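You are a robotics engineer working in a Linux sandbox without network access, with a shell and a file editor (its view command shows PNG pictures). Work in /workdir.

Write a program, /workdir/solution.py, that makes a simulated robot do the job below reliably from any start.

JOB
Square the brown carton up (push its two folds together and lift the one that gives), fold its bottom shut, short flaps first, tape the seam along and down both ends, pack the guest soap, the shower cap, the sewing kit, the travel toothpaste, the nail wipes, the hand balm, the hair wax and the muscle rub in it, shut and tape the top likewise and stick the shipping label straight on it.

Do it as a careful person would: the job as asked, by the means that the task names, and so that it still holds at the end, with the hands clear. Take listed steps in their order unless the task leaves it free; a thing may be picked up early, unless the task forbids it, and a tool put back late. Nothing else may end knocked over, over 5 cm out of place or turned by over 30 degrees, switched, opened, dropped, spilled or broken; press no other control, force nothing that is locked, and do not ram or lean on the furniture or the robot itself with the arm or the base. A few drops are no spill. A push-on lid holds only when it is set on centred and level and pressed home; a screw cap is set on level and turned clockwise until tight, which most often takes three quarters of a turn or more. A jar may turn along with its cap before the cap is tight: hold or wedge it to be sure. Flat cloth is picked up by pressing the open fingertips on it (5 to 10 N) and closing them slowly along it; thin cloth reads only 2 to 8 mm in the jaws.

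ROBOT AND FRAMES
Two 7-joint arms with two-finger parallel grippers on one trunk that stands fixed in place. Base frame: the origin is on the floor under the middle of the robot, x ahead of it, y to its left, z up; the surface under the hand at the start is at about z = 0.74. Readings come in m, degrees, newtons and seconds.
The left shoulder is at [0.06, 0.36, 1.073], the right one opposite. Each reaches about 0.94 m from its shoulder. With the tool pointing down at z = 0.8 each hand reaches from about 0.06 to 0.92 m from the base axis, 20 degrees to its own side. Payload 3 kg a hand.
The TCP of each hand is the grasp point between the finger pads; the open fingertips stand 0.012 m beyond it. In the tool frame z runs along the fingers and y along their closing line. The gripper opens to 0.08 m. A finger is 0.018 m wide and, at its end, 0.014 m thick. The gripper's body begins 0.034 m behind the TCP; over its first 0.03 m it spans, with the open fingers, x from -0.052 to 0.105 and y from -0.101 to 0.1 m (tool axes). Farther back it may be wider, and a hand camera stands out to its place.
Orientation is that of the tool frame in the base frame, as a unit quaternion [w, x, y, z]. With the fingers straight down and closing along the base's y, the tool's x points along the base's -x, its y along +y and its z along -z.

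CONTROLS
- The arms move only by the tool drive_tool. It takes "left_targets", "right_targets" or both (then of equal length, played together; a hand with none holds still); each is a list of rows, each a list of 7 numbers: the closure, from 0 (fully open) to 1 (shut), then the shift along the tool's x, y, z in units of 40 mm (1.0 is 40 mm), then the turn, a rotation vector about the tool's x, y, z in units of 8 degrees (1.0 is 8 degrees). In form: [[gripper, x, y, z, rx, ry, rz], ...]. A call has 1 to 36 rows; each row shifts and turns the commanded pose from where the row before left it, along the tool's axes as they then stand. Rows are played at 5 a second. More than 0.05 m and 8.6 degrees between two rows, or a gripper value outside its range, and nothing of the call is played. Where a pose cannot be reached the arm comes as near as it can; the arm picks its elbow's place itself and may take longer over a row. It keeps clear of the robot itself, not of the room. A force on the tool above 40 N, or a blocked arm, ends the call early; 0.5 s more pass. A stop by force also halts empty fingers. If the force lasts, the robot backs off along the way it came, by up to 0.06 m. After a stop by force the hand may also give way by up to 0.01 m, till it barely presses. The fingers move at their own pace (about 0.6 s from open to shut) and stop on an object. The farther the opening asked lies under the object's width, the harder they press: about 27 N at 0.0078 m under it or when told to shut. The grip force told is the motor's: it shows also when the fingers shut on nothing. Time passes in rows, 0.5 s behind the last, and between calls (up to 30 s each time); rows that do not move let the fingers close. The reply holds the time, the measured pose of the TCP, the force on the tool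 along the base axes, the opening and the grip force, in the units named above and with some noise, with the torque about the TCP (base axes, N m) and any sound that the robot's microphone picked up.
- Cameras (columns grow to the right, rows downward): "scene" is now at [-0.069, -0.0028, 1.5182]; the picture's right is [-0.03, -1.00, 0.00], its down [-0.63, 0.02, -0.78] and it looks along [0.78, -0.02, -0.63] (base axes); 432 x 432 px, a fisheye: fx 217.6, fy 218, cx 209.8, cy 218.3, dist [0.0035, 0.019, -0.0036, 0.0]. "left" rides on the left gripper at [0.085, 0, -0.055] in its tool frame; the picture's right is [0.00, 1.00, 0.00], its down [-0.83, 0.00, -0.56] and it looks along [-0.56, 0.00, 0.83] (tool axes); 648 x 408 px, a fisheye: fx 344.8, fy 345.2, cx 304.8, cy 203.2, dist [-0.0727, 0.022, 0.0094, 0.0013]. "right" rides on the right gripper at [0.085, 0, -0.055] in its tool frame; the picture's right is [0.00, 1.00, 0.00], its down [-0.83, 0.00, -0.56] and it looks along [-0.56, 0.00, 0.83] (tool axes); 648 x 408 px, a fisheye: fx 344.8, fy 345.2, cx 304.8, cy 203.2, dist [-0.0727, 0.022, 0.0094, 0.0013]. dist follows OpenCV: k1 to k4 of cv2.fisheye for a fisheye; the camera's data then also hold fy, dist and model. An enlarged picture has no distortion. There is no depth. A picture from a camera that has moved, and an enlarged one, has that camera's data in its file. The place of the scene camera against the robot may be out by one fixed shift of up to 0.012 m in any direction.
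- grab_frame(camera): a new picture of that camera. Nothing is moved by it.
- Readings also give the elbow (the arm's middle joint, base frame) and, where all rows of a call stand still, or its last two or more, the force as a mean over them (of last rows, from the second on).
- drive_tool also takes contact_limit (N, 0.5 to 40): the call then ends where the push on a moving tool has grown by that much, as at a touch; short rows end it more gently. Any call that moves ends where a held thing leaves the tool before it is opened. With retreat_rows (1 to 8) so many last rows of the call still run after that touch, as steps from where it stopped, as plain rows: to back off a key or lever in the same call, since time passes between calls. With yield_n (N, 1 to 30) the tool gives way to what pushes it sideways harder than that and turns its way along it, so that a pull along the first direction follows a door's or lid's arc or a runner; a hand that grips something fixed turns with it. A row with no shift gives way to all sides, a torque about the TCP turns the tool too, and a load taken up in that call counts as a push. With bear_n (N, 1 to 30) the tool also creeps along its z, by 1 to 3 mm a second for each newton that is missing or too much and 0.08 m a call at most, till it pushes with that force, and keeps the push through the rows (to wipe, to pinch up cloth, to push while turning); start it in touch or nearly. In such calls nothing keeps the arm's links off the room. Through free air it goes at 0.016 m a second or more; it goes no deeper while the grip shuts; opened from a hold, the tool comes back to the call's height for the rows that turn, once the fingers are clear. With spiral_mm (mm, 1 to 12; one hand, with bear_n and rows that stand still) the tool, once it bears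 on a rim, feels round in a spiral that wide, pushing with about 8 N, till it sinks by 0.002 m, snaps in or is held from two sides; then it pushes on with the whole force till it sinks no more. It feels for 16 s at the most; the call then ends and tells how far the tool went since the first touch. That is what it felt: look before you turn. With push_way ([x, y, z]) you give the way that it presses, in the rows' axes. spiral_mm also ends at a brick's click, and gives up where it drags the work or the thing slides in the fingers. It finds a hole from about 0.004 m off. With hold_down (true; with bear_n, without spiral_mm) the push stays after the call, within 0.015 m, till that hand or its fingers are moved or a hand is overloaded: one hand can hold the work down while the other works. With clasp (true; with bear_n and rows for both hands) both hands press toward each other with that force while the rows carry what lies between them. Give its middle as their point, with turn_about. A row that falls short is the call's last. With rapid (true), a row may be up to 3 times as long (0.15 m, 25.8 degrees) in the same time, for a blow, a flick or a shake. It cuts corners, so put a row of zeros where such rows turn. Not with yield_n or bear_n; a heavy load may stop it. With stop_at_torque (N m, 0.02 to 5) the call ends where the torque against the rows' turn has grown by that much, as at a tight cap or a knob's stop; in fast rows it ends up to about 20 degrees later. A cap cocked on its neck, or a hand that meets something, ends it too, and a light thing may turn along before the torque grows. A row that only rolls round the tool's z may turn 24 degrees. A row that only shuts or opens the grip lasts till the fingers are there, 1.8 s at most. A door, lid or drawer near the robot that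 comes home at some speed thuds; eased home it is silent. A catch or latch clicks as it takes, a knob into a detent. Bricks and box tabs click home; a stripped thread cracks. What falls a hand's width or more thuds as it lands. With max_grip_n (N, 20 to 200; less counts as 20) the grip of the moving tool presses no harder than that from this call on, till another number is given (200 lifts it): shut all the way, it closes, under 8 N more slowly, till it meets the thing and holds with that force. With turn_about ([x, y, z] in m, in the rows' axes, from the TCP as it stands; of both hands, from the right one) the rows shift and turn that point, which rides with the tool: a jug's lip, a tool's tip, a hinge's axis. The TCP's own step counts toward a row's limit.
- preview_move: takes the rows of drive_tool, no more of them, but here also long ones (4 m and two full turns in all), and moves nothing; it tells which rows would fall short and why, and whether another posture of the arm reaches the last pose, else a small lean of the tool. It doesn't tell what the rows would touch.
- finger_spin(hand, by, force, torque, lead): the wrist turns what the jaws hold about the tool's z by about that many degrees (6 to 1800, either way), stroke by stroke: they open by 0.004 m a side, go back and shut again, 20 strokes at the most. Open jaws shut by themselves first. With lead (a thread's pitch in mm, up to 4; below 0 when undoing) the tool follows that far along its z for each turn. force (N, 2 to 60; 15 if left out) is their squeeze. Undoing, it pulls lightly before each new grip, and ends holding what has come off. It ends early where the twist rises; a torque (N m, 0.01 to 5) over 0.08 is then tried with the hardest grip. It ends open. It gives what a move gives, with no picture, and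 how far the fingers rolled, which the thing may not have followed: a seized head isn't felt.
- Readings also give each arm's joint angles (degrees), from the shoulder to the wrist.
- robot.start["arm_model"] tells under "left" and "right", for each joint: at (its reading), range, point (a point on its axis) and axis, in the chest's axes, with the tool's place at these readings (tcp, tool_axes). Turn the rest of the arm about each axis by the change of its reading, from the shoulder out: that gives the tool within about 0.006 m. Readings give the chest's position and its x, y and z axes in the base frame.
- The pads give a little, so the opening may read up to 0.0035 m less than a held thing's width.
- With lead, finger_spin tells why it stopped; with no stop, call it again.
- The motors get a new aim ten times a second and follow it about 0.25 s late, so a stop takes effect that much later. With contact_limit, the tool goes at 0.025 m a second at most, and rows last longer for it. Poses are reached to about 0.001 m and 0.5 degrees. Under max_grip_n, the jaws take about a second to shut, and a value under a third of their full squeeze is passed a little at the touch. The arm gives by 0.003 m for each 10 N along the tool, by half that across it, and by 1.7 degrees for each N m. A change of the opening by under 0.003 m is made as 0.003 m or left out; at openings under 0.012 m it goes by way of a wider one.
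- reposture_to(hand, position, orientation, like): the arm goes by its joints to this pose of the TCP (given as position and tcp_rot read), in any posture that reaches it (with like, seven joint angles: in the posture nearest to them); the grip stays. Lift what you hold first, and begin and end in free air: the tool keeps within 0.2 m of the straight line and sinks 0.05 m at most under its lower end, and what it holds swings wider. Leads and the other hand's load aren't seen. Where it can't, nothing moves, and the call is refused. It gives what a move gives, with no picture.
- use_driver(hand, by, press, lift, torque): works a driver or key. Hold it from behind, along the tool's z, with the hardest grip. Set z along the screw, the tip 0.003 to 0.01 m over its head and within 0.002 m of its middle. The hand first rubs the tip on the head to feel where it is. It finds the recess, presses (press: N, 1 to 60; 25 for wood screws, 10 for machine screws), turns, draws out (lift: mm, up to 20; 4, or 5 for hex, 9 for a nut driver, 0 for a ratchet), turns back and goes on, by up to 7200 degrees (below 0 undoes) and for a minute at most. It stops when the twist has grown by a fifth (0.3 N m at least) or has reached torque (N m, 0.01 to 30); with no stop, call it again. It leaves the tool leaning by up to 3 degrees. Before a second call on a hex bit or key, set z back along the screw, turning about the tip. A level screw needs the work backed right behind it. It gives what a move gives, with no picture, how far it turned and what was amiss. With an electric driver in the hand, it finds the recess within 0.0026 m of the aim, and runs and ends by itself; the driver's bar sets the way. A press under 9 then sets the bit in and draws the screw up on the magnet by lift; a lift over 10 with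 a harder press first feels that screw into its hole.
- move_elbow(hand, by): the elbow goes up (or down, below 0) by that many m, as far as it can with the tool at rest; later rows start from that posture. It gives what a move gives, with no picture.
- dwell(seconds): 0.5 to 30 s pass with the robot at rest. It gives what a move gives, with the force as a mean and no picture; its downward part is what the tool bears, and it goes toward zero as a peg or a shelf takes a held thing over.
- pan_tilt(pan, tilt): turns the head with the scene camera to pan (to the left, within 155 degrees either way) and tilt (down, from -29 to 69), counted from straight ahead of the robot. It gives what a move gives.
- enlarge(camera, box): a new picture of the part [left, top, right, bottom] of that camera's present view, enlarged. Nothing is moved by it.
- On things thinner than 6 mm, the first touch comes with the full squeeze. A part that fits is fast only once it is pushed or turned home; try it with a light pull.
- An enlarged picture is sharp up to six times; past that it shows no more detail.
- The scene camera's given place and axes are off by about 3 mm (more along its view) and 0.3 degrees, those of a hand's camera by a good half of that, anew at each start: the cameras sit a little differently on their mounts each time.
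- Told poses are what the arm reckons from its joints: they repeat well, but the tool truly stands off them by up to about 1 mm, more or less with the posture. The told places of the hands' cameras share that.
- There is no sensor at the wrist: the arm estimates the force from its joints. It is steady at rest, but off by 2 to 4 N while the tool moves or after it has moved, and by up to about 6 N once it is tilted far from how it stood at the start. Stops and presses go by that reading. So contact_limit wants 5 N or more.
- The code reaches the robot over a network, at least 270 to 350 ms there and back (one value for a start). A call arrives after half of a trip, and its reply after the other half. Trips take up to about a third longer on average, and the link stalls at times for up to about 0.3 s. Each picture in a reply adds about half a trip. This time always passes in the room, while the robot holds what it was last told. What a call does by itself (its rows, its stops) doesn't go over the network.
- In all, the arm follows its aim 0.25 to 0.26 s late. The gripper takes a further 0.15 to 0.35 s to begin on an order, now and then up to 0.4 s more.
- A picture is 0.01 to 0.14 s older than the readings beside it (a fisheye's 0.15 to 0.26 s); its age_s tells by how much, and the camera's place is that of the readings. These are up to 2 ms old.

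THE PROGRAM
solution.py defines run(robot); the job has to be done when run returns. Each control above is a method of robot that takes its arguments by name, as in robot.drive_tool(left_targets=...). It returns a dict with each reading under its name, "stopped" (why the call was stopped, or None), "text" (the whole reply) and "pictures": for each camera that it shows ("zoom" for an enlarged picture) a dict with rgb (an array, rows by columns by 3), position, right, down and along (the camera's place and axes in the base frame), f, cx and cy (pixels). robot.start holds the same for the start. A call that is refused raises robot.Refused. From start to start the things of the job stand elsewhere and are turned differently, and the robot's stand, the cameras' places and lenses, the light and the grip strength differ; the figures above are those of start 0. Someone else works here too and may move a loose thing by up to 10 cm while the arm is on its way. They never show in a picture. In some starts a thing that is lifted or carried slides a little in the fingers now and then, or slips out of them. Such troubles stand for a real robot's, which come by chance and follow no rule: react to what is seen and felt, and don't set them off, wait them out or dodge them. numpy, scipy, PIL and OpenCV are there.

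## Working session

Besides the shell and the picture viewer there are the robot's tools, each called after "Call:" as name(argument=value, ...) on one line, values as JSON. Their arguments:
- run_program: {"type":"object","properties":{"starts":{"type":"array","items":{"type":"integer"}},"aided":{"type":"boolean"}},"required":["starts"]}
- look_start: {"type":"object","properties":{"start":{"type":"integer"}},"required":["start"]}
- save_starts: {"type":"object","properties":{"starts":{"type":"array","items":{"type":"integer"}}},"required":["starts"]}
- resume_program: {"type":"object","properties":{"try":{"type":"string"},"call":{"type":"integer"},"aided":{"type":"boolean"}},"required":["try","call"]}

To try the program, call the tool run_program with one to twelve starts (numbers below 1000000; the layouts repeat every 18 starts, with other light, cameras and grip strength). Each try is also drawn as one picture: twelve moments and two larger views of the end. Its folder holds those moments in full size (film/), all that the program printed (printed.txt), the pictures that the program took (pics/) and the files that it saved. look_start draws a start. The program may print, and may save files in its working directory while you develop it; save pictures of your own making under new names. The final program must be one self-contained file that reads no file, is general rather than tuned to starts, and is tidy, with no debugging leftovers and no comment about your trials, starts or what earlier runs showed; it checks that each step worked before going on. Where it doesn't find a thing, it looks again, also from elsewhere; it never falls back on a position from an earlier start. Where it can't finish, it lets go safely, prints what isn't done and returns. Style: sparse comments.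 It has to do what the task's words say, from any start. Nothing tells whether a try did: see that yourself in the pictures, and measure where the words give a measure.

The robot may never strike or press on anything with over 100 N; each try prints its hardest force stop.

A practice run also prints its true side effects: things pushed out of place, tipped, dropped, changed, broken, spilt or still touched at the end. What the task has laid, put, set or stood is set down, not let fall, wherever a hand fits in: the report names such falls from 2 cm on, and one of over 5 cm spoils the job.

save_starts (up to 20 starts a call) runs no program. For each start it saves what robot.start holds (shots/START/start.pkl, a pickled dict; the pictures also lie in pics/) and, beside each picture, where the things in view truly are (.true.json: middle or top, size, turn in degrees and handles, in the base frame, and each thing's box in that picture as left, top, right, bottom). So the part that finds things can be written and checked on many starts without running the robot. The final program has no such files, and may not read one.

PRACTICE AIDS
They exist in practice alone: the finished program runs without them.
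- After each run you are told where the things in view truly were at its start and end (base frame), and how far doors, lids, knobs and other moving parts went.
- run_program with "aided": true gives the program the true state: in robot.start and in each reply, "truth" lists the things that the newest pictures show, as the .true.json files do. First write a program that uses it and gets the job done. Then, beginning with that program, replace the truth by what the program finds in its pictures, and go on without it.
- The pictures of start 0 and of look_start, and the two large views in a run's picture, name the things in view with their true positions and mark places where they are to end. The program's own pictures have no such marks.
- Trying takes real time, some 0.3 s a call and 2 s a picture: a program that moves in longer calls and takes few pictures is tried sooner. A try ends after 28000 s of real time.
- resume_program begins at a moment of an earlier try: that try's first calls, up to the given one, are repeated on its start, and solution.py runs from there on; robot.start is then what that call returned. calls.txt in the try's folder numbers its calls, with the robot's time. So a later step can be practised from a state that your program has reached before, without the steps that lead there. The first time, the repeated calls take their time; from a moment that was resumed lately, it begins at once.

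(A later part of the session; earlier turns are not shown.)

View /tmp/a.png

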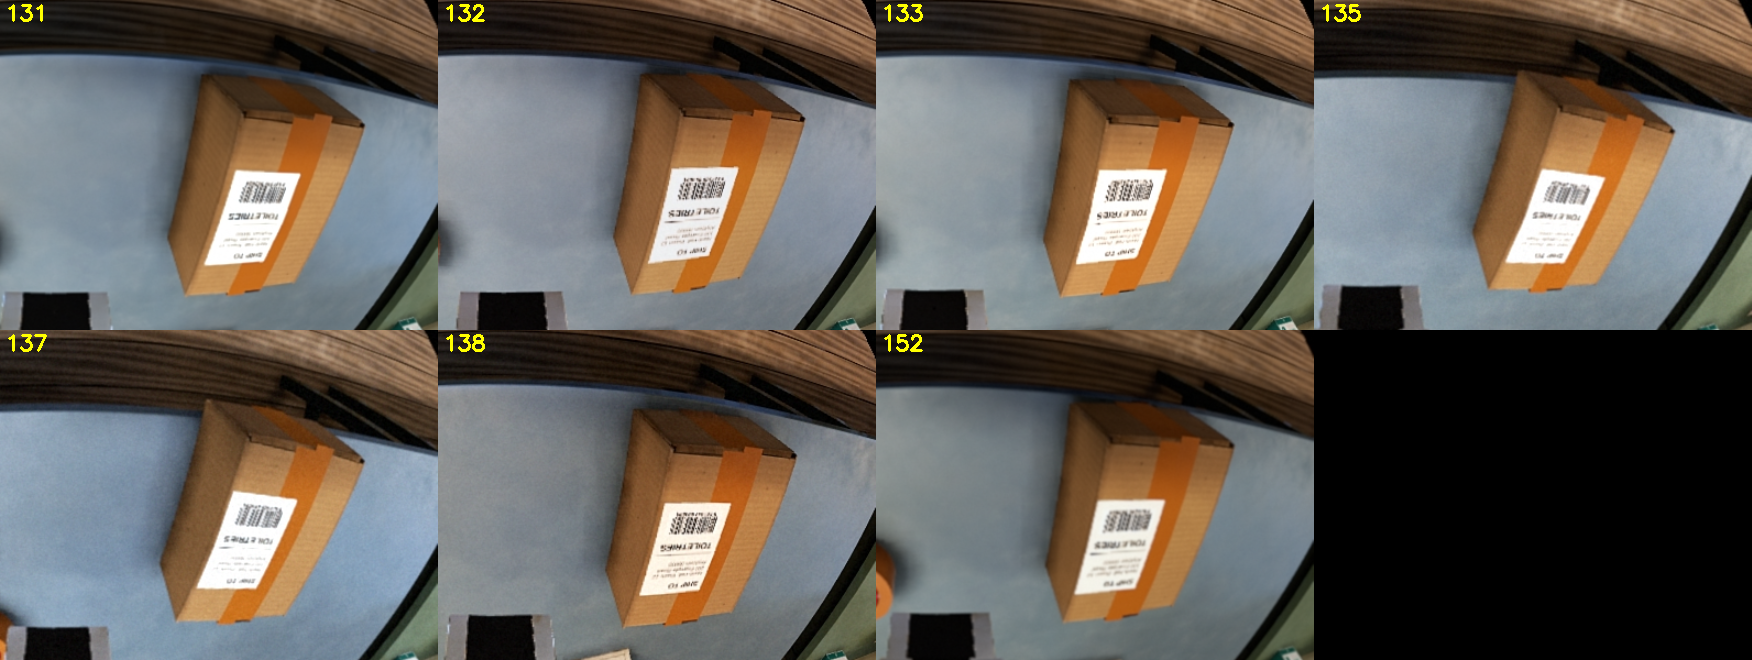

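Call:
run_program(starts=[136,139,140,141], aided=false)

```text
start 136: the program ran to its end; ended at 1136 s after 475 calls; force stops 0; side effects: guest soap was let fall 4 cm into its place; shower cap was let fall 2 cm into its place; sewing kit was let fall 4 cm into its place; hand balm was let fall 3 cm into its place; hair wax was let fall 4 cm into its place; muscle rub was let fall 3 cm into its place; picture: runs/097_start136/film.png
truly, at the start (base frame, m): brown carton middle [0.705, -0.115, 0.742], turned -90.0 degrees; guest soap middle [0.772, 0.288, 0.753], turned 7.0 degrees; brown carton inside top [0.66, -0.115, 0.818], turned -90.0 degrees; shower cap middle [0.892, 0.075, 0.752], turned -93.0 degrees; sewing kit middle [0.586, 0.092, 0.751], turned -154.0 degrees; travel toothpaste middle [0.907, -0.103, 0.753], turned -160.0 degrees; nail wipes middle [0.87, 0.25, 0.755], turned 73.0 degrees; hand balm middle [0.779, 0.082, 0.758], turned 146.0 degrees; hair wax middle [0.657, 0.24, 0.758], turned 6.0 degrees; muscle rub middle [0.705, 0.156, 0.758], turned -5.0 degrees; shipping label middle [0.795, -0.605, 0.815], turned -90.0 degrees; brown carton back bottom flap middle [0.616, -0.265, 0.751], turned to 0.0 degrees (shut 90.0, open 0.0); brown carton front bottom flap middle [0.616, -0.115, 0.742], turned to 0.0 degrees (shut 90.0, open 0.0); brown carton left bottom flap middle [0.62, -0.08, 0.748], turned to 0.0 degrees (shut 90.0, open 0.0); brown carton back wall middle [0.705, -0.265, 0.751], turned to 178.0 degrees (shut 90.0, open 0.0); brown carton left wall middle [0.705, -0.08, 0.748], turned to 2.0 degrees (shut 90.0, open 0.0)
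truly, at the end (base frame, m): brown carton middle [0.641, 0.074, 0.792], turned 0.0 degrees; shipping label middle [0.642, -0.03, 0.845], turned -87.0 degrees; brown carton front top flap middle [0.641, 0.036, 0.843], turned to 90.1 degrees (shut 90.0, open 0.0); brown carton back top flap middle [0.646, -0.041, 0.843], turned to 90.3 degrees (shut 90.0, open 0.0); brown carton left top flap middle [0.57, 0.0, 0.839], turned to 90.0 degrees (shut 90.0, open 0.0); brown carton back wall middle [0.646, -0.079, 0.792], turned to 92.4 degrees (shut 90.0, open 0.0); brown carton left wall middle [0.532, -0.002, 0.792], turned to 87.6 degrees (shut 90.0, open 0.0); red tape gun middle [0.723, -0.474, 0.769], turned 2.0 degrees
truly, parts that move: brown carton back bottom flap turns from 90 (shut) to 0 (open) degrees: 0 at the start, 0 to 90.3 on the way, 90 at the end; brown carton front bottom flap turns from 90 (shut) to 0 (open) degrees: 0 at the start, -0.6 to 90.3 on the way, 90 at the end; brown carton left bottom flap turns from 90 (shut) to 0 (open) degrees: 0 at the start, 0 to 162.2 on the way, 89.7 at the end; brown carton back wall turns from 90 (shut) to 0 (open) degrees: 178 at the start, 45 to 178 on the way, 92.4 at the end; brown carton left wall turns from 90 (shut) to 0 (open) degrees: 2 at the start, 2 to 135 on the way, 87.6 at the end; brown carton left top flap turns from 90 (shut) to 0 (open) degrees: 0 at the start, 0 to 107 on the way, 90 at the end; brown carton front top flap turns from 90 (shut) to 0 (open) degrees: 0 at the start, -137.3 to 90.3 on the way, 90.1 at the end; brown carton right top flap turns from 90 (shut) to 0 (open) degrees: -0 at the start, -0 to 104.9 on the way, 89.9 at the end

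start 139: the program ran to its end; ended at 777 s after 391 calls; force stops 0; side effects: guest soap was let fall 4 cm into its place; shower cap was let fall 4 cm into its place; picture: runs/097_start139/film.png
truly, at the start (base frame, m): brown carton middle [0.672, -0.016, 0.742], turned -73.0 degrees; guest soap middle [0.849, 0.225, 0.753], turned 156.0 degrees; brown carton inside top [0.629, -0.029, 0.818], turned -73.0 degrees; shower cap middle [0.693, 0.198, 0.752], turned 118.0 degrees; sewing kit middle [0.907, -0.118, 0.751], turned 103.0 degrees; travel toothpaste middle [0.842, 0.075, 0.753], turned 1.0 degrees; nail wipes middle [0.945, 0.362, 0.755], turned -87.0 degrees; hand balm middle [0.609, 0.327, 0.758], turned -157.0 degrees; hair wax middle [0.786, 0.331, 0.758], turned 55.0 degrees; muscle rub middle [0.589, 0.177, 0.758], turned 53.0 degrees; shipping label middle [0.835, -0.527, 0.815], turned -102.0 degrees; brown carton back bottom flap middle [0.629, -0.185, 0.751], turned to 0.0 degrees (shut 90.0, open 0.0); brown carton back wall middle [0.714, -0.159, 0.751], turned to 178.0 degrees (shut 90.0, open 0.0); brown carton front bottom flap middle [0.587, -0.041, 0.742], turned to 0.0 degrees (shut 90.0, open 0.0); brown carton back top flap middle [0.8, -0.134, 0.751], turned to 0.0 degrees (shut 90.0, open 0.0); brown carton left bottom flap middle [0.58, -0.006, 0.748], turned to 0.0 degrees (shut 90.0, open 0.0)
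truly, at the end (base frame, m): brown carton middle [0.642, 0.213, 0.793], turned 0.0 degrees; guest soap middle [0.642, 0.112, 0.756], turned -180.0 degrees; brown carton inside top [0.642, 0.136, 0.748], turned 0.0 degrees; shower cap middle [0.717, 0.113, 0.759], turned -179.0 degrees; sewing kit middle [0.733, -0.489, 0.751], turned 60.0 degrees; travel toothpaste middle [0.789, 0.426, 0.753], turned 30.0 degrees; nail wipes middle [0.727, 0.488, 0.755], turned -60.0 degrees; hand balm middle [0.609, 0.327, 0.758], turned -157.0 degrees; hair wax middle [0.786, 0.331, 0.758], turned 55.0 degrees; shipping label middle [0.835, -0.527, 0.815], turned -102.0 degrees; brown carton left top flap middle [0.533, 0.136, 0.878], turned to 0.3 degrees (shut 90.0, open 0.0); brown carton front top flap middle [0.642, 0.249, 0.855], turned to -72.8 degrees (shut 90.0, open 0.0); brown carton right top flap middle [0.757, 0.135, 0.878], turned to -0.0 degrees (shut 90.0, open 0.0); brown carton back top flap middle [0.648, 0.022, 0.854], turned to -73.3 degrees (shut 90.0, open 0.0); brown carton left wall middle [0.533, 0.136, 0.793], turned to 87.5 degrees (shut 90.0, open 0.0); brown carton back wall middle [0.648, 0.059, 0.792], turned to 92.5 degrees (shut 90.0, open 0.0)
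truly, parts that move: brown carton back bottom flap turns from 90 (shut) to 0 (open) degrees: 0 at the start, 0 to 90.3 on the way, 89.8 at the end; brown carton back wall turns from 90 (shut) to 0 (open) degrees: 178 at the start, 45 to 178 on the way, 92.5 at the end; brown carton front bottom flap turns from 90 (shut) to 0 (open) degrees: 0 at the start, -0.7 to 90.3 on the way, 90.2 at the end; brown carton back top flap turns from 90 (shut) to 0 (open) degrees: 0 at the start, -139.7 to 0.6 on the way, -73.3 at the end; brown carton left bottom flap turns from 90 (shut) to 0 (open) degrees: 0 at the start, 0 to 164.1 on the way, 89.9 at the end; brown carton left wall turns from 90 (shut) to 0 (open) degrees: 2 at the start, 2 to 135 on the way, 87.5 at the end; brown carton left top flap turns from 90 (shut) to 0 (open) degrees: 0 at the start, 0 to 0.3 on the way, 0.3 at the end; brown carton front top flap turns from 90 (shut) to 0 (open) degrees: 0 at the start, -138.3 to 1.8 on the way, -72.8 at the end
Stopped because one of the goods is lost. Not done: packing the goods, folding the short top flaps, shutting and taping the top, sticking the label on

start 140: the program ran to its end; ended at 1133 s after 498 calls; force stops 0; side effects: parcel label is still touched; guest soap was let fall 4 cm into its place; shower cap was let fall 3 cm into its place; sewing kit was let fall 3 cm into its place; hair wax was let fall 4 cm into its place; muscle rub was let fall 3 cm into its place; picture: runs/097_start140/film.png
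truly, at the start (base frame, m): brown carton middle [0.662, -0.034, 0.742], turned -84.0 degrees; guest soap middle [0.663, 0.153, 0.753], turned -131.0 degrees; brown carton inside top [0.618, -0.038, 0.818], turned -84.0 degrees; shower cap middle [0.609, 0.262, 0.752], turned 168.0 degrees; sewing kit middle [0.708, 0.286, 0.751], turned -170.0 degrees; travel toothpaste middle [0.856, 0.126, 0.753], turned -102.0 degrees; nail wipes middle [0.943, 0.253, 0.755], turned 122.0 degrees; hand balm middle [0.761, 0.188, 0.758], turned 153.0 degrees; hair wax middle [0.854, 0.035, 0.758], turned -90.0 degrees; muscle rub middle [0.829, 0.35, 0.758], turned 151.0 degrees; shipping label middle [0.678, -0.53, 0.815], turned -75.0 degrees; brown carton back bottom flap middle [0.588, -0.192, 0.751], turned to 0.0 degrees (shut 90.0, open 0.0); red tape gun middle [0.71, -0.35, 0.769], turned 1.0 degrees; brown carton back wall middle [0.677, -0.183, 0.751], turned to 178.0 degrees (shut 90.0, open 0.0); brown carton back top flap middle [0.765, -0.174, 0.751], turned to 0.0 degrees (shut 90.0, open 0.0); label feeder middle [0.703, -0.523, 0.777], turned -75.0 degrees
truly, at the end (base frame, m): brown carton middle [0.637, 0.079, 0.792], turned 0.0 degrees; shipping label middle [0.567, 0.428, 1.034], turned 99.0 degrees; label feeder middle [0.703, -0.523, 0.777], turned -75.0 degrees; red tape gun middle [0.706, -0.349, 0.769], turned -1.0 degrees; brown carton front top flap middle [0.637, 0.04, 0.843], turned to 90.4 degrees (shut 90.0, open 0.0); brown carton left top flap middle [0.567, 0.003, 0.839], turned to 90.0 degrees (shut 90.0, open 0.0)
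truly, parts that move: brown carton back bottom flap turns from 90 (shut) to 0 (open) degrees: 0 at the start, 0 to 90.3 on the way, 90 at the end; brown carton back wall turns from 90 (shut) to 0 (open) degrees: 178 at the start, 45 to 178 on the way, 92.5 at the end; brown carton back top flap turns from 90 (shut) to 0 (open) degrees: 0 at the start, -137.4 to 90.3 on the way, 90.2 at the end; brown carton front bottom flap turns from 90 (shut) to 0 (open) degrees: 0 at the start, -0.6 to 90.3 on the way, 90 at the end; brown carton left wall turns from 90 (shut) to 0 (open) degrees: 2 at the start, 2 to 135 on the way, 87.5 at the end; brown carton left top flap turns from 90 (shut) to 0 (open) degrees: 0 at the start, 0 to 108.5 on the way, 90 at the end; brown carton left bottom flap turns from 90 (shut) to 0 (open) degrees: 0 at the start, 0 to 163 on the way, 89.7 at the end; brown carton front top flap turns from 90 (shut) to 0 (open) degrees: 0 at the start, -138.9 to 90.4 on the way, 90.4 at the end
Stopped because the label is not where it was. Not done: sticking the label on

start 141: the program ran to its end; ended at 925 s after 397 calls; force stops 0; side effects: guest soap was let fall 3 cm into its place; shower cap was let fall 3 cm into its place; sewing kit was let fall 3 cm into its place; hand balm was let fall 3 cm into its place; hair wax was let fall 4 cm into its place; muscle rub was let fall 2 cm into its place; picture: runs/097_start141/film.png
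truly, at the start (base frame, m): brown carton middle [0.705, -0.065, 0.742], turned -90.0 degrees; guest soap middle [0.602, 0.321, 0.753], turned 15.0 degrees; brown carton inside top [0.66, -0.065, 0.818], turned -90.0 degrees; shower cap middle [0.634, 0.139, 0.752], turned -28.0 degrees; sewing kit middle [0.875, 0.023, 0.751], turned -6.0 degrees; travel toothpaste middle [0.794, 0.102, 0.753], turned 138.0 degrees; nail wipes middle [0.844, 0.279, 0.755], turned -67.0 degrees; hand balm middle [0.752, 0.306, 0.758], turned 24.0 degrees; hair wax middle [0.703, 0.209, 0.758], turned -179.0 degrees; muscle rub middle [0.685, 0.286, 0.758], turned 72.0 degrees; shipping label middle [0.795, -0.555, 0.815], turned -90.0 degrees; brown carton back bottom flap middle [0.616, -0.215, 0.751], turned to 0.0 degrees (shut 90.0, open 0.0); brown carton front bottom flap middle [0.616, -0.065, 0.742], turned to 0.0 degrees (shut 90.0, open 0.0); brown carton left bottom flap middle [0.62, -0.03, 0.748], turned to 0.0 degrees (shut 90.0, open 0.0); brown carton back wall middle [0.705, -0.215, 0.751], turned to 178.0 degrees (shut 90.0, open 0.0); brown carton left wall middle [0.705, -0.03, 0.748], turned to 2.0 degrees (shut 90.0, open 0.0)
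truly, at the end (base frame, m): brown carton middle [0.64, 0.076, 0.792], turned -1.0 degrees; shipping label middle [0.64, -0.034, 0.846], turned -91.0 degrees; brown carton front top flap middle [0.64, 0.038, 0.843], turned to 90.2 degrees (shut 90.0, open 0.0); brown carton back top flap middle [0.645, -0.039, 0.843], turned to 90.2 degrees (shut 90.0, open 0.0); brown carton left top flap middle [0.569, 0.002, 0.839], turned to 89.9 degrees (shut 90.0, open 0.0); brown carton back wall middle [0.645, -0.078, 0.792], turned to 92.5 degrees (shut 90.0, open 0.0); brown carton left wall middle [0.53, 0.0, 0.792], turned to 87.5 degrees (shut 90.0, open 0.0); red tape gun middle [0.717, -0.419, 0.769], turned 2.0 degrees
truly, parts that move: brown carton back bottom flap turns from 90 (shut) to 0 (open) degrees: 0 at the start, 0 to 90.3 on the way, 90 at the end; brown carton front bottom flap turns from 90 (shut) to 0 (open) degrees: 0 at the start, -0.6 to 90.3 on the way, 90 at the end; brown carton left bottom flap turns from 90 (shut) to 0 (open) degrees: 0 at the start, 0 to 165.2 on the way, 89.7 at the end; brown carton back wall turns from 90 (shut) to 0 (open) degrees: 178 at the start, 45 to 178 on the way, 92.5 at the end; brown carton left wall turns from 90 (shut) to 0 (open) degrees: 2 at the start, 2 to 135 on the way, 87.5 at the end; brown carton back top flap turns from 90 (shut) to 0 (open) degrees: 0 at the start, -137.2 to 90.3 on the way, 90.2 at the end; brown carton left top flap turns from 90 (shut) to 0 (open) degrees: 0 at the start, 0 to 107 on the way, 89.9 at the end; brown carton right bottom flap turns from 90 (shut) to 0 (open) degrees: -0 at the start, -0 to 163.1 on the way, 89.8 at the end
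```

```bash
cd /workdir; cat > /tmp/m.py <<'E'
import cv2,glob,sys,numpy as np
d,a,b,out=sys.argv[1],int(sys.argv[2]),int(sys.argv[3]),sys.argv[4]
fs=sorted(glob.glob(f'runs/{d}/pics/*.png'))[a:b or None]
ims=[]
for f in fs:
    im=cv2.imread(f); im=cv2.resize(im,(460,290)); cv2.putText(im,f.split('/')[-1],(5,20),0,.7,(0,255,255),2); ims.append(im)
while len(ims)%4: ims.append(ims[0]*0)
cv2.imwrite(out,np.vstack([np.hstack(ims[i:i+4]) for i in range(0,len(ims),4)]))
E
for s in 139 140; do ls runs/097_start$s/pics/*.png | xargs -n1 basename | sed 's/.png//;s/eft//;s/ight//' | tr '\n' ' '; echo;  awk '{printf "%s%s ", (NR%20==0? "\n[" $1 "]":""), substr($4,1,1) sprintf("%.0f",$2-p); p=$2} END {print ""}' runs/097_start$s/calls.txt | tail -n 10; done; python3 /tmp/m.py 097_start140 -26 -10 /tmp/a.png; sed -n '/^def find_goods/,$p' src/d_find.py; cat src/f_plan.py
```

```text
000_l 000_r 000_scene 002_l 003_r 006_l 007_r 011_l 025_l 040_l 056_r 073_l 094_l 095_r 100_l 110_l 111_r 122_l 123_r 131_l 132_r 142_l 143_r 151_l 152_r 159_r 205_r 210_l 211_r 228_l 229_r 236_l 237_r 241_l 252_l 265_r 271_l 272_r 274_l 275_r 278_l 279_r 287_l 288_r 290_l 291_r 293_l 294_r 296_l 297_r 299_l 300_r 303_l 304_r 306_l 307_r 312_l 313_r 315_l 316_r 318_l 319_r 321_l 322_r 325_l 326_r 328_l 329_r 334_l 335_r 337_l 338_r 340_l 341_r 343_l 344_r 347_l 348_r 350_l 351_r 356_l 357_r 359_l 360_r 362_l 363_r 365_l 366_r 368_l 369_r 372_l 373_r 378_l 379_r 381_l 382_r 384_l 385_r 387_l 388_r 390_l 391_r 393_l 394_r 400_l 401_r 403_l 404_r 406_l 407_r 409_l 410_r 412_l 413_r 415_l 416_r 421_l 422_r 425_l 426_r 428_l 429_r 431_l 432_r 434_l 435_r 437_l 438_r 
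[200]g0 d2 d2 d2 d1 d3 d1 d4 d2 d2 d4 g0 d2 d2 d2 d1 d4 d1 d4 d2 
[220]d2 d4 d3 g0 d1 d2 d2 d4 g0 g1 d3 g0 g0 d5 r2 g0 g1 d3 d4 d3 
[240]d4 d2 d4 g0 g0 d2 g0 g1 d3 g0 g1 d4 g0 g0 d3 g0 g0 d7 g0 g0 
[260]d3 g0 g1 d3 d1 d1 d3 g0 g0 d3 g0 g1 d4 g0 g0 d3 g0 g1 d6 g0 
[280]g0 d3 g0 g0 d3 d1 d1 d3 g0 g1 d3 g0 g1 d4 g0 g1 d3 g0 g0 d6 
[300]g0 g0 d3 g0 g0 d3 d1 d2 d3 g0 g0 d3 g0 g0 d4 g0 g1 d3 g0 g0 
[320]d6 g0 g0 d3 g0 g1 d3 d1 d1 d3 g0 g1 d3 g0 g0 d5 g0 g0 d4 g0 
[340]g0 d6 g0 g1 d3 g0 g0 d3 d1 d1 d2 g0 g0 d3 g0 g1 d4 g0 g1 d3 
[360]g0 g1 d6 g0 g1 d3 g0 g0 d3 d1 d1 d2 g0 g0 d3 g0 g0 d4 g0 g0 
[380]d3 g0 g0 d6 g0 g1 d3 g0 g0 d3 d1 d1 
000_l 000_r 000_scene 002_l 003_r 006_l 007_r 011_l 026_l 033_l 034_r 036_l 037_r 041_l 042_r 047_l 062_l 076_l 096_l 097_r 101_l 109_l 122_l 130_l 146_l 154_l 155_r 166_l 167_r 175_l 176_r 186_l 187_r 195_l 196_r 203_r 212_r 214_r 255_r 260_l 261_r 278_l 279_r 286_l 287_r 291_l 303_l 314_l 326_l 338_l 350_l 361_l 373_l 385_l 386_r 395_l 396_r 413_r 452_r 457_l 458_r 460_l 461_r 463_r 484_l 485_r 499_l 500_r 515_l 516_r 522_l 523_r 525_l 526_r 528_l 529_r 531_l 532_r 534_r 540_l 541_r 543_l 544_r 546_l 547_r 549_l 550_r 553_r 
[300]d4 g0 d2 d2 d2 d2 d4 d1 d4 d2 d2 d3 g0 d2 d2 d2 d1 d3 d1 d4 
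[320]d2 d2 d4 g0 d2 d2 d2 d1 d5 d2 d4 d2 d2 d6 g0 g1 d4 d1 d2 d3 
[340]d2 d2 d2 d4 g0 g1 d5 d2 d4 d3 d2 d3 d2 d4 d2 d4 d1 d2 d2 d2 
[360]d4 g0 d2 d3 d1 d2 d4 d5 d2 d3 d1 d2 d4 d2 d1 d2 d4 d2 d6 d7 
[380]d3 d1 d2 d1 d1 d2 d2 d5 d2 d2 d1 d1 d5 d2 d2 d2 d2 d1 g0 d2 
[400]d5 r5 g0 g1 d2 g0 g1 d3 g0 d4 d4 d2 d2 d2 d4 d4 d7 d4 d4 d4 
[420]d2 d2 d3 d4 d5 d2 d2 d5 g0 g1 d6 d4 d4 d4 d2 d2 d2 d3 d6 d2 
[440]d2 d5 g0 g1 d6 d4 d4 d4 d2 d2 d2 d4 d6 d2 d2 d5 r2 g0 g1 d2 
[460]d1 d1 d1 d3 g0 g1 d3 g0 g1 d3 g0 g0 d2 g0 g0 d3 g0 d2 d1 d1 
[480]d1 d4 g0 g1 d4 g0 g1 d3 g0 g1 d2 g0 g1 d3 g0 d2 d1 d1 d1 
def find_goods(views, table, others, names, unmarked=None):
    """Each good by its colour among the small things on the table, then its place by its outline.

    `unmarked` gives, for a good that may have toppled, the region where any small thing left over counts as that good."""
    free = {view: ~view.mask(others, 4) for view in views}
    solid = Plan.of(views, lambda v: v.thing * free[v], .018)
    solid = (solid.min(0) > -.3) & (solid.max(0) > .3)
    inner, ahead = Plan.depth(table) > .012, Plan.POINTS[..., 0]
    small = narrow(solid & (inner | (ahead > 1)), .08) & inner & (ahead < 1.03)
    alone = 1 - cv2.GaussianBlur(np.float32(solid | (Plan.heights(others) > 0)), (0, 0), .035 / Plan.CELL)
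    small = cv2.morphologyEx(np.uint8(small), cv2.MORPH_OPEN, disc(7))
    looks = Plan.of(views, free.get, .018).sum(0) + .5
    tinted = {name: Plan.of(views, lambda v: v.coloured(*colour, 8) & free[v], size[2] - .006).sum(0) / looks * alone
              for name, (size, *colour) in GOODS.items() if name in names}
    order = sorted(tinted, key=lambda name: -Plan.peak(tinted[name] * small, .05)[2])
    evidence, goods = good_evidence(views, table, others), {}
    for name, signs in [(name, tinted[name]) for name in order] + list((unmarked or {}).items()):
        size = GOODS[name][0]
        good = Good(name, size, size[0] == size[1], np.eye(4))
        for _ in range(3):
            x, y, amount = Plan.peak(signs * small, .05)
            if name in goods or amount < .003:
                break
            x, y, _ = Plan.peak(small * Plan.around(x, y, .04), .05)
            small *= ~Plan.around(x, y, size[0] / 2 + .006)
            if evidence.locate(good.shape(), x, y, range(0, 180, 15), .004)[1] > .45:
                goods[name], good.pose = good, flat(x, y, 0)
    goods = [goods[name] for name in GOODS if name in goods]
    rough = {good: [apply(good.pose, drum(0, 0, .012, (0, .02)))] for good in goods}
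    for _ in range(2):
        for good in goods:
            evidence = good_evidence(views, table, others + [p for g in goods if g is not good for p in rough[g]])
            good.pose, _ = evidence.locate(good.shape(np.eye(4)), *good.pose[:2, 3], range(0, 180, 15))
            rough[good] = good.shape()
    return goods


# ---------------------------------------------------------------- choosing grips and places

@dataclass
class Grip:
    hand: str
    pose: np.ndarray  # of the tool, in the good's frame
    width: float
    opening: float
    cost: float


class Obstacles:
    def __init__(self, heights):
        self.heights = heights
        self.tight, self.roomy = Plan.grown(heights, .003), Plan.grown(heights, .01)

    def cost(self, hand, poses, opening, limit=.708):
        """For each pose of the tool: 0 where the hand has room, 1 where it has little, else infinite."""
        cost = np.full(len(poses), np.inf)
        fine = reachable(hand, poses, limit) & reachable(hand, raised(poses, .18), limit)
        points = hand_points(opening) @ poses[fine, :3, :3].transpose(0, 2, 1) + poses[fine, None, :3, 3]
        tight, roomy = ((points[..., 2] - TABLE - Plan.at(grid, points)).min(1) > .002 for grid in (self.tight, self.roomy))
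        cost[fine] = np.where(roomy, 0, np.where(tight, 1, np.inf))
        return cost


def grips(good, obstacles, packing, limit=.708):
    """The ways to take a good where it stands, the best first.

    For packing it is taken across, high up and nearly from above, so that it hangs low under the upright hand."""
    length, width, height = good.size
    steepest = (15 if good.round else 25) if packing else 45
    ways = [(heading, width, 0) for heading in range(0, 360, 15 if good.round else 180)]
    if not good.round and not packing and length < .072:
        ways += [(90, length, 1), (270, length, 1)]
    level = min(height + (.004 if packing else -.002), .032)
    found = []
    for hand in SIDE:
        for heading, across, penalty in ways:
            most = .004 if good.round else (length + width - across) / 2 - .012
            offsets = [BERTHS[good.name][2]] if packing else np.linspace(-most, most, 5)
            tries = [(lean, offset) for lean in range(-steepest, steepest + 1, 5) for offset in offsets
                     if not packing or offset * sin(lean) > -.0025]
            poses = np.array([turn('z', heading) @ tool((-offset, 0, level), 0, lean) for lean, offset in tries])
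            for slack in (.024, .012):
                opening = min(across + slack, .08)
                costs = obstacles.cost(hand, good.pose @ poses, opening, limit) + abs(twist(hand, good.pose @ poses)) / 300
                costs += [abs(lean) / 30 + abs(offset) * 40 - 60 * (opening - across) + penalty for lean, offset in tries]
                best = costs.argmin()
                if costs[best] < np.inf:
                    far_side = SIDE[hand] * good.pose[1, 3] < -.02
                    found.append(Grip(hand, poses[best], across, opening, costs[best] + far_side))
    return sorted(found, key=lambda grip: grip.cost)


def free_place(good, grip, now, later, allowed):
    """The best place within `allowed` to which this grip can bring the good now, and from which it can be packed later."""
    length, width, height = good.size
    cells = Plan.POINTS[::5, ::5][allowed[::5, ::5]]
    places = np.repeat([turn('z', yaw) for yaw in range(0, 360, 30)], len(cells), 0)
    places[:, :3, 3] = np.tile(cells, (12, 1))
    foot = drum(0, 0, width / 2, [0]) if good.round else block(np.linspace(-.5, .5, 7) * length, (-width / 2, width / 2), [0])
    foot = foot @ places[:, :3, :3].transpose(0, 2, 1) + places[:, None, :3, 3]
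    gap = Plan.at(Plan.depth(now.heights < .002), foot).min(1)
    fine = Plan.at(allowed, foot).all(1) & (gap > .012)
    places, gap = places[fine], gap[fine]
    cost = now.cost(grip.hand, places @ grip.pose, grip.opening) + np.interp(gap, (.012, .036, .1), (2, 0, .6))
    cost += np.min([later.cost(grip.hand, places @ tool((0, 0, height - .002), heading), width + .024)
                    for heading in range(0, 360, 90 if good.round else 180)], 0)
    cost += abs(twist(grip.hand, places @ grip.pose) - twist(grip.hand, good.pose @ grip.pose)) / 400
    cost += np.linalg.norm(places[:, :2, 3] - good.pose[:2, 3], axis=1)
    return (cost.min(), places[cost.argmin()]) if len(cost) else (np.inf, None)


def pull(good, obstacles):
    """A hand, its shut fingertips' pose on the good's top, and the poses through which they draw it within reach."""
    hand = 'left' if good.pose[1, 3] > 0 else 'right'
    out = from_shoulder(hand, good.pose[:3, 3])
    outward = np.degrees(np.arctan2(out[1], out[0]))
    middle = good.pose[:3, 3] + (0, 0, good.size[2])
    presses = np.array([fingertip(middle - short * np.array([*way(outward), 0]), outward + 180 + aside, -lean, 1)
                        for short in (0, .004, .008) for lean in (30, 35, 40, 45) for aside in (0, -15, 15)])
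    fine = obstacles.cost(hand, presses, 0, .712) < np.inf
    if not fine.any():
        return None
    press = inverse(good.pose) @ presses[fine.argmax()]
    for distance in (.04, .06, .08, .1):
        for aside in (0, -30, 30, -60, 60):
            for spin in [0] if good.round else (0, -20, 20, -40, 40):
                end = shift(*-distance * way(outward + aside), 0) @ good.pose @ turn('z', spin)
                path = np.array([blend(good.pose, end, share) for share in np.linspace(0, 1, 6)])
                clear = not any(Plan.at(obstacles.heights, good.shape(pose)[0]).any() for pose in path[1:])
                if clear and (obstacles.cost(hand, path @ press, 0, .712) < np.inf).all():
                    if grips(Good(good.name, good.size, good.round, end), obstacles, False, .698):
                        return hand, press, path
```

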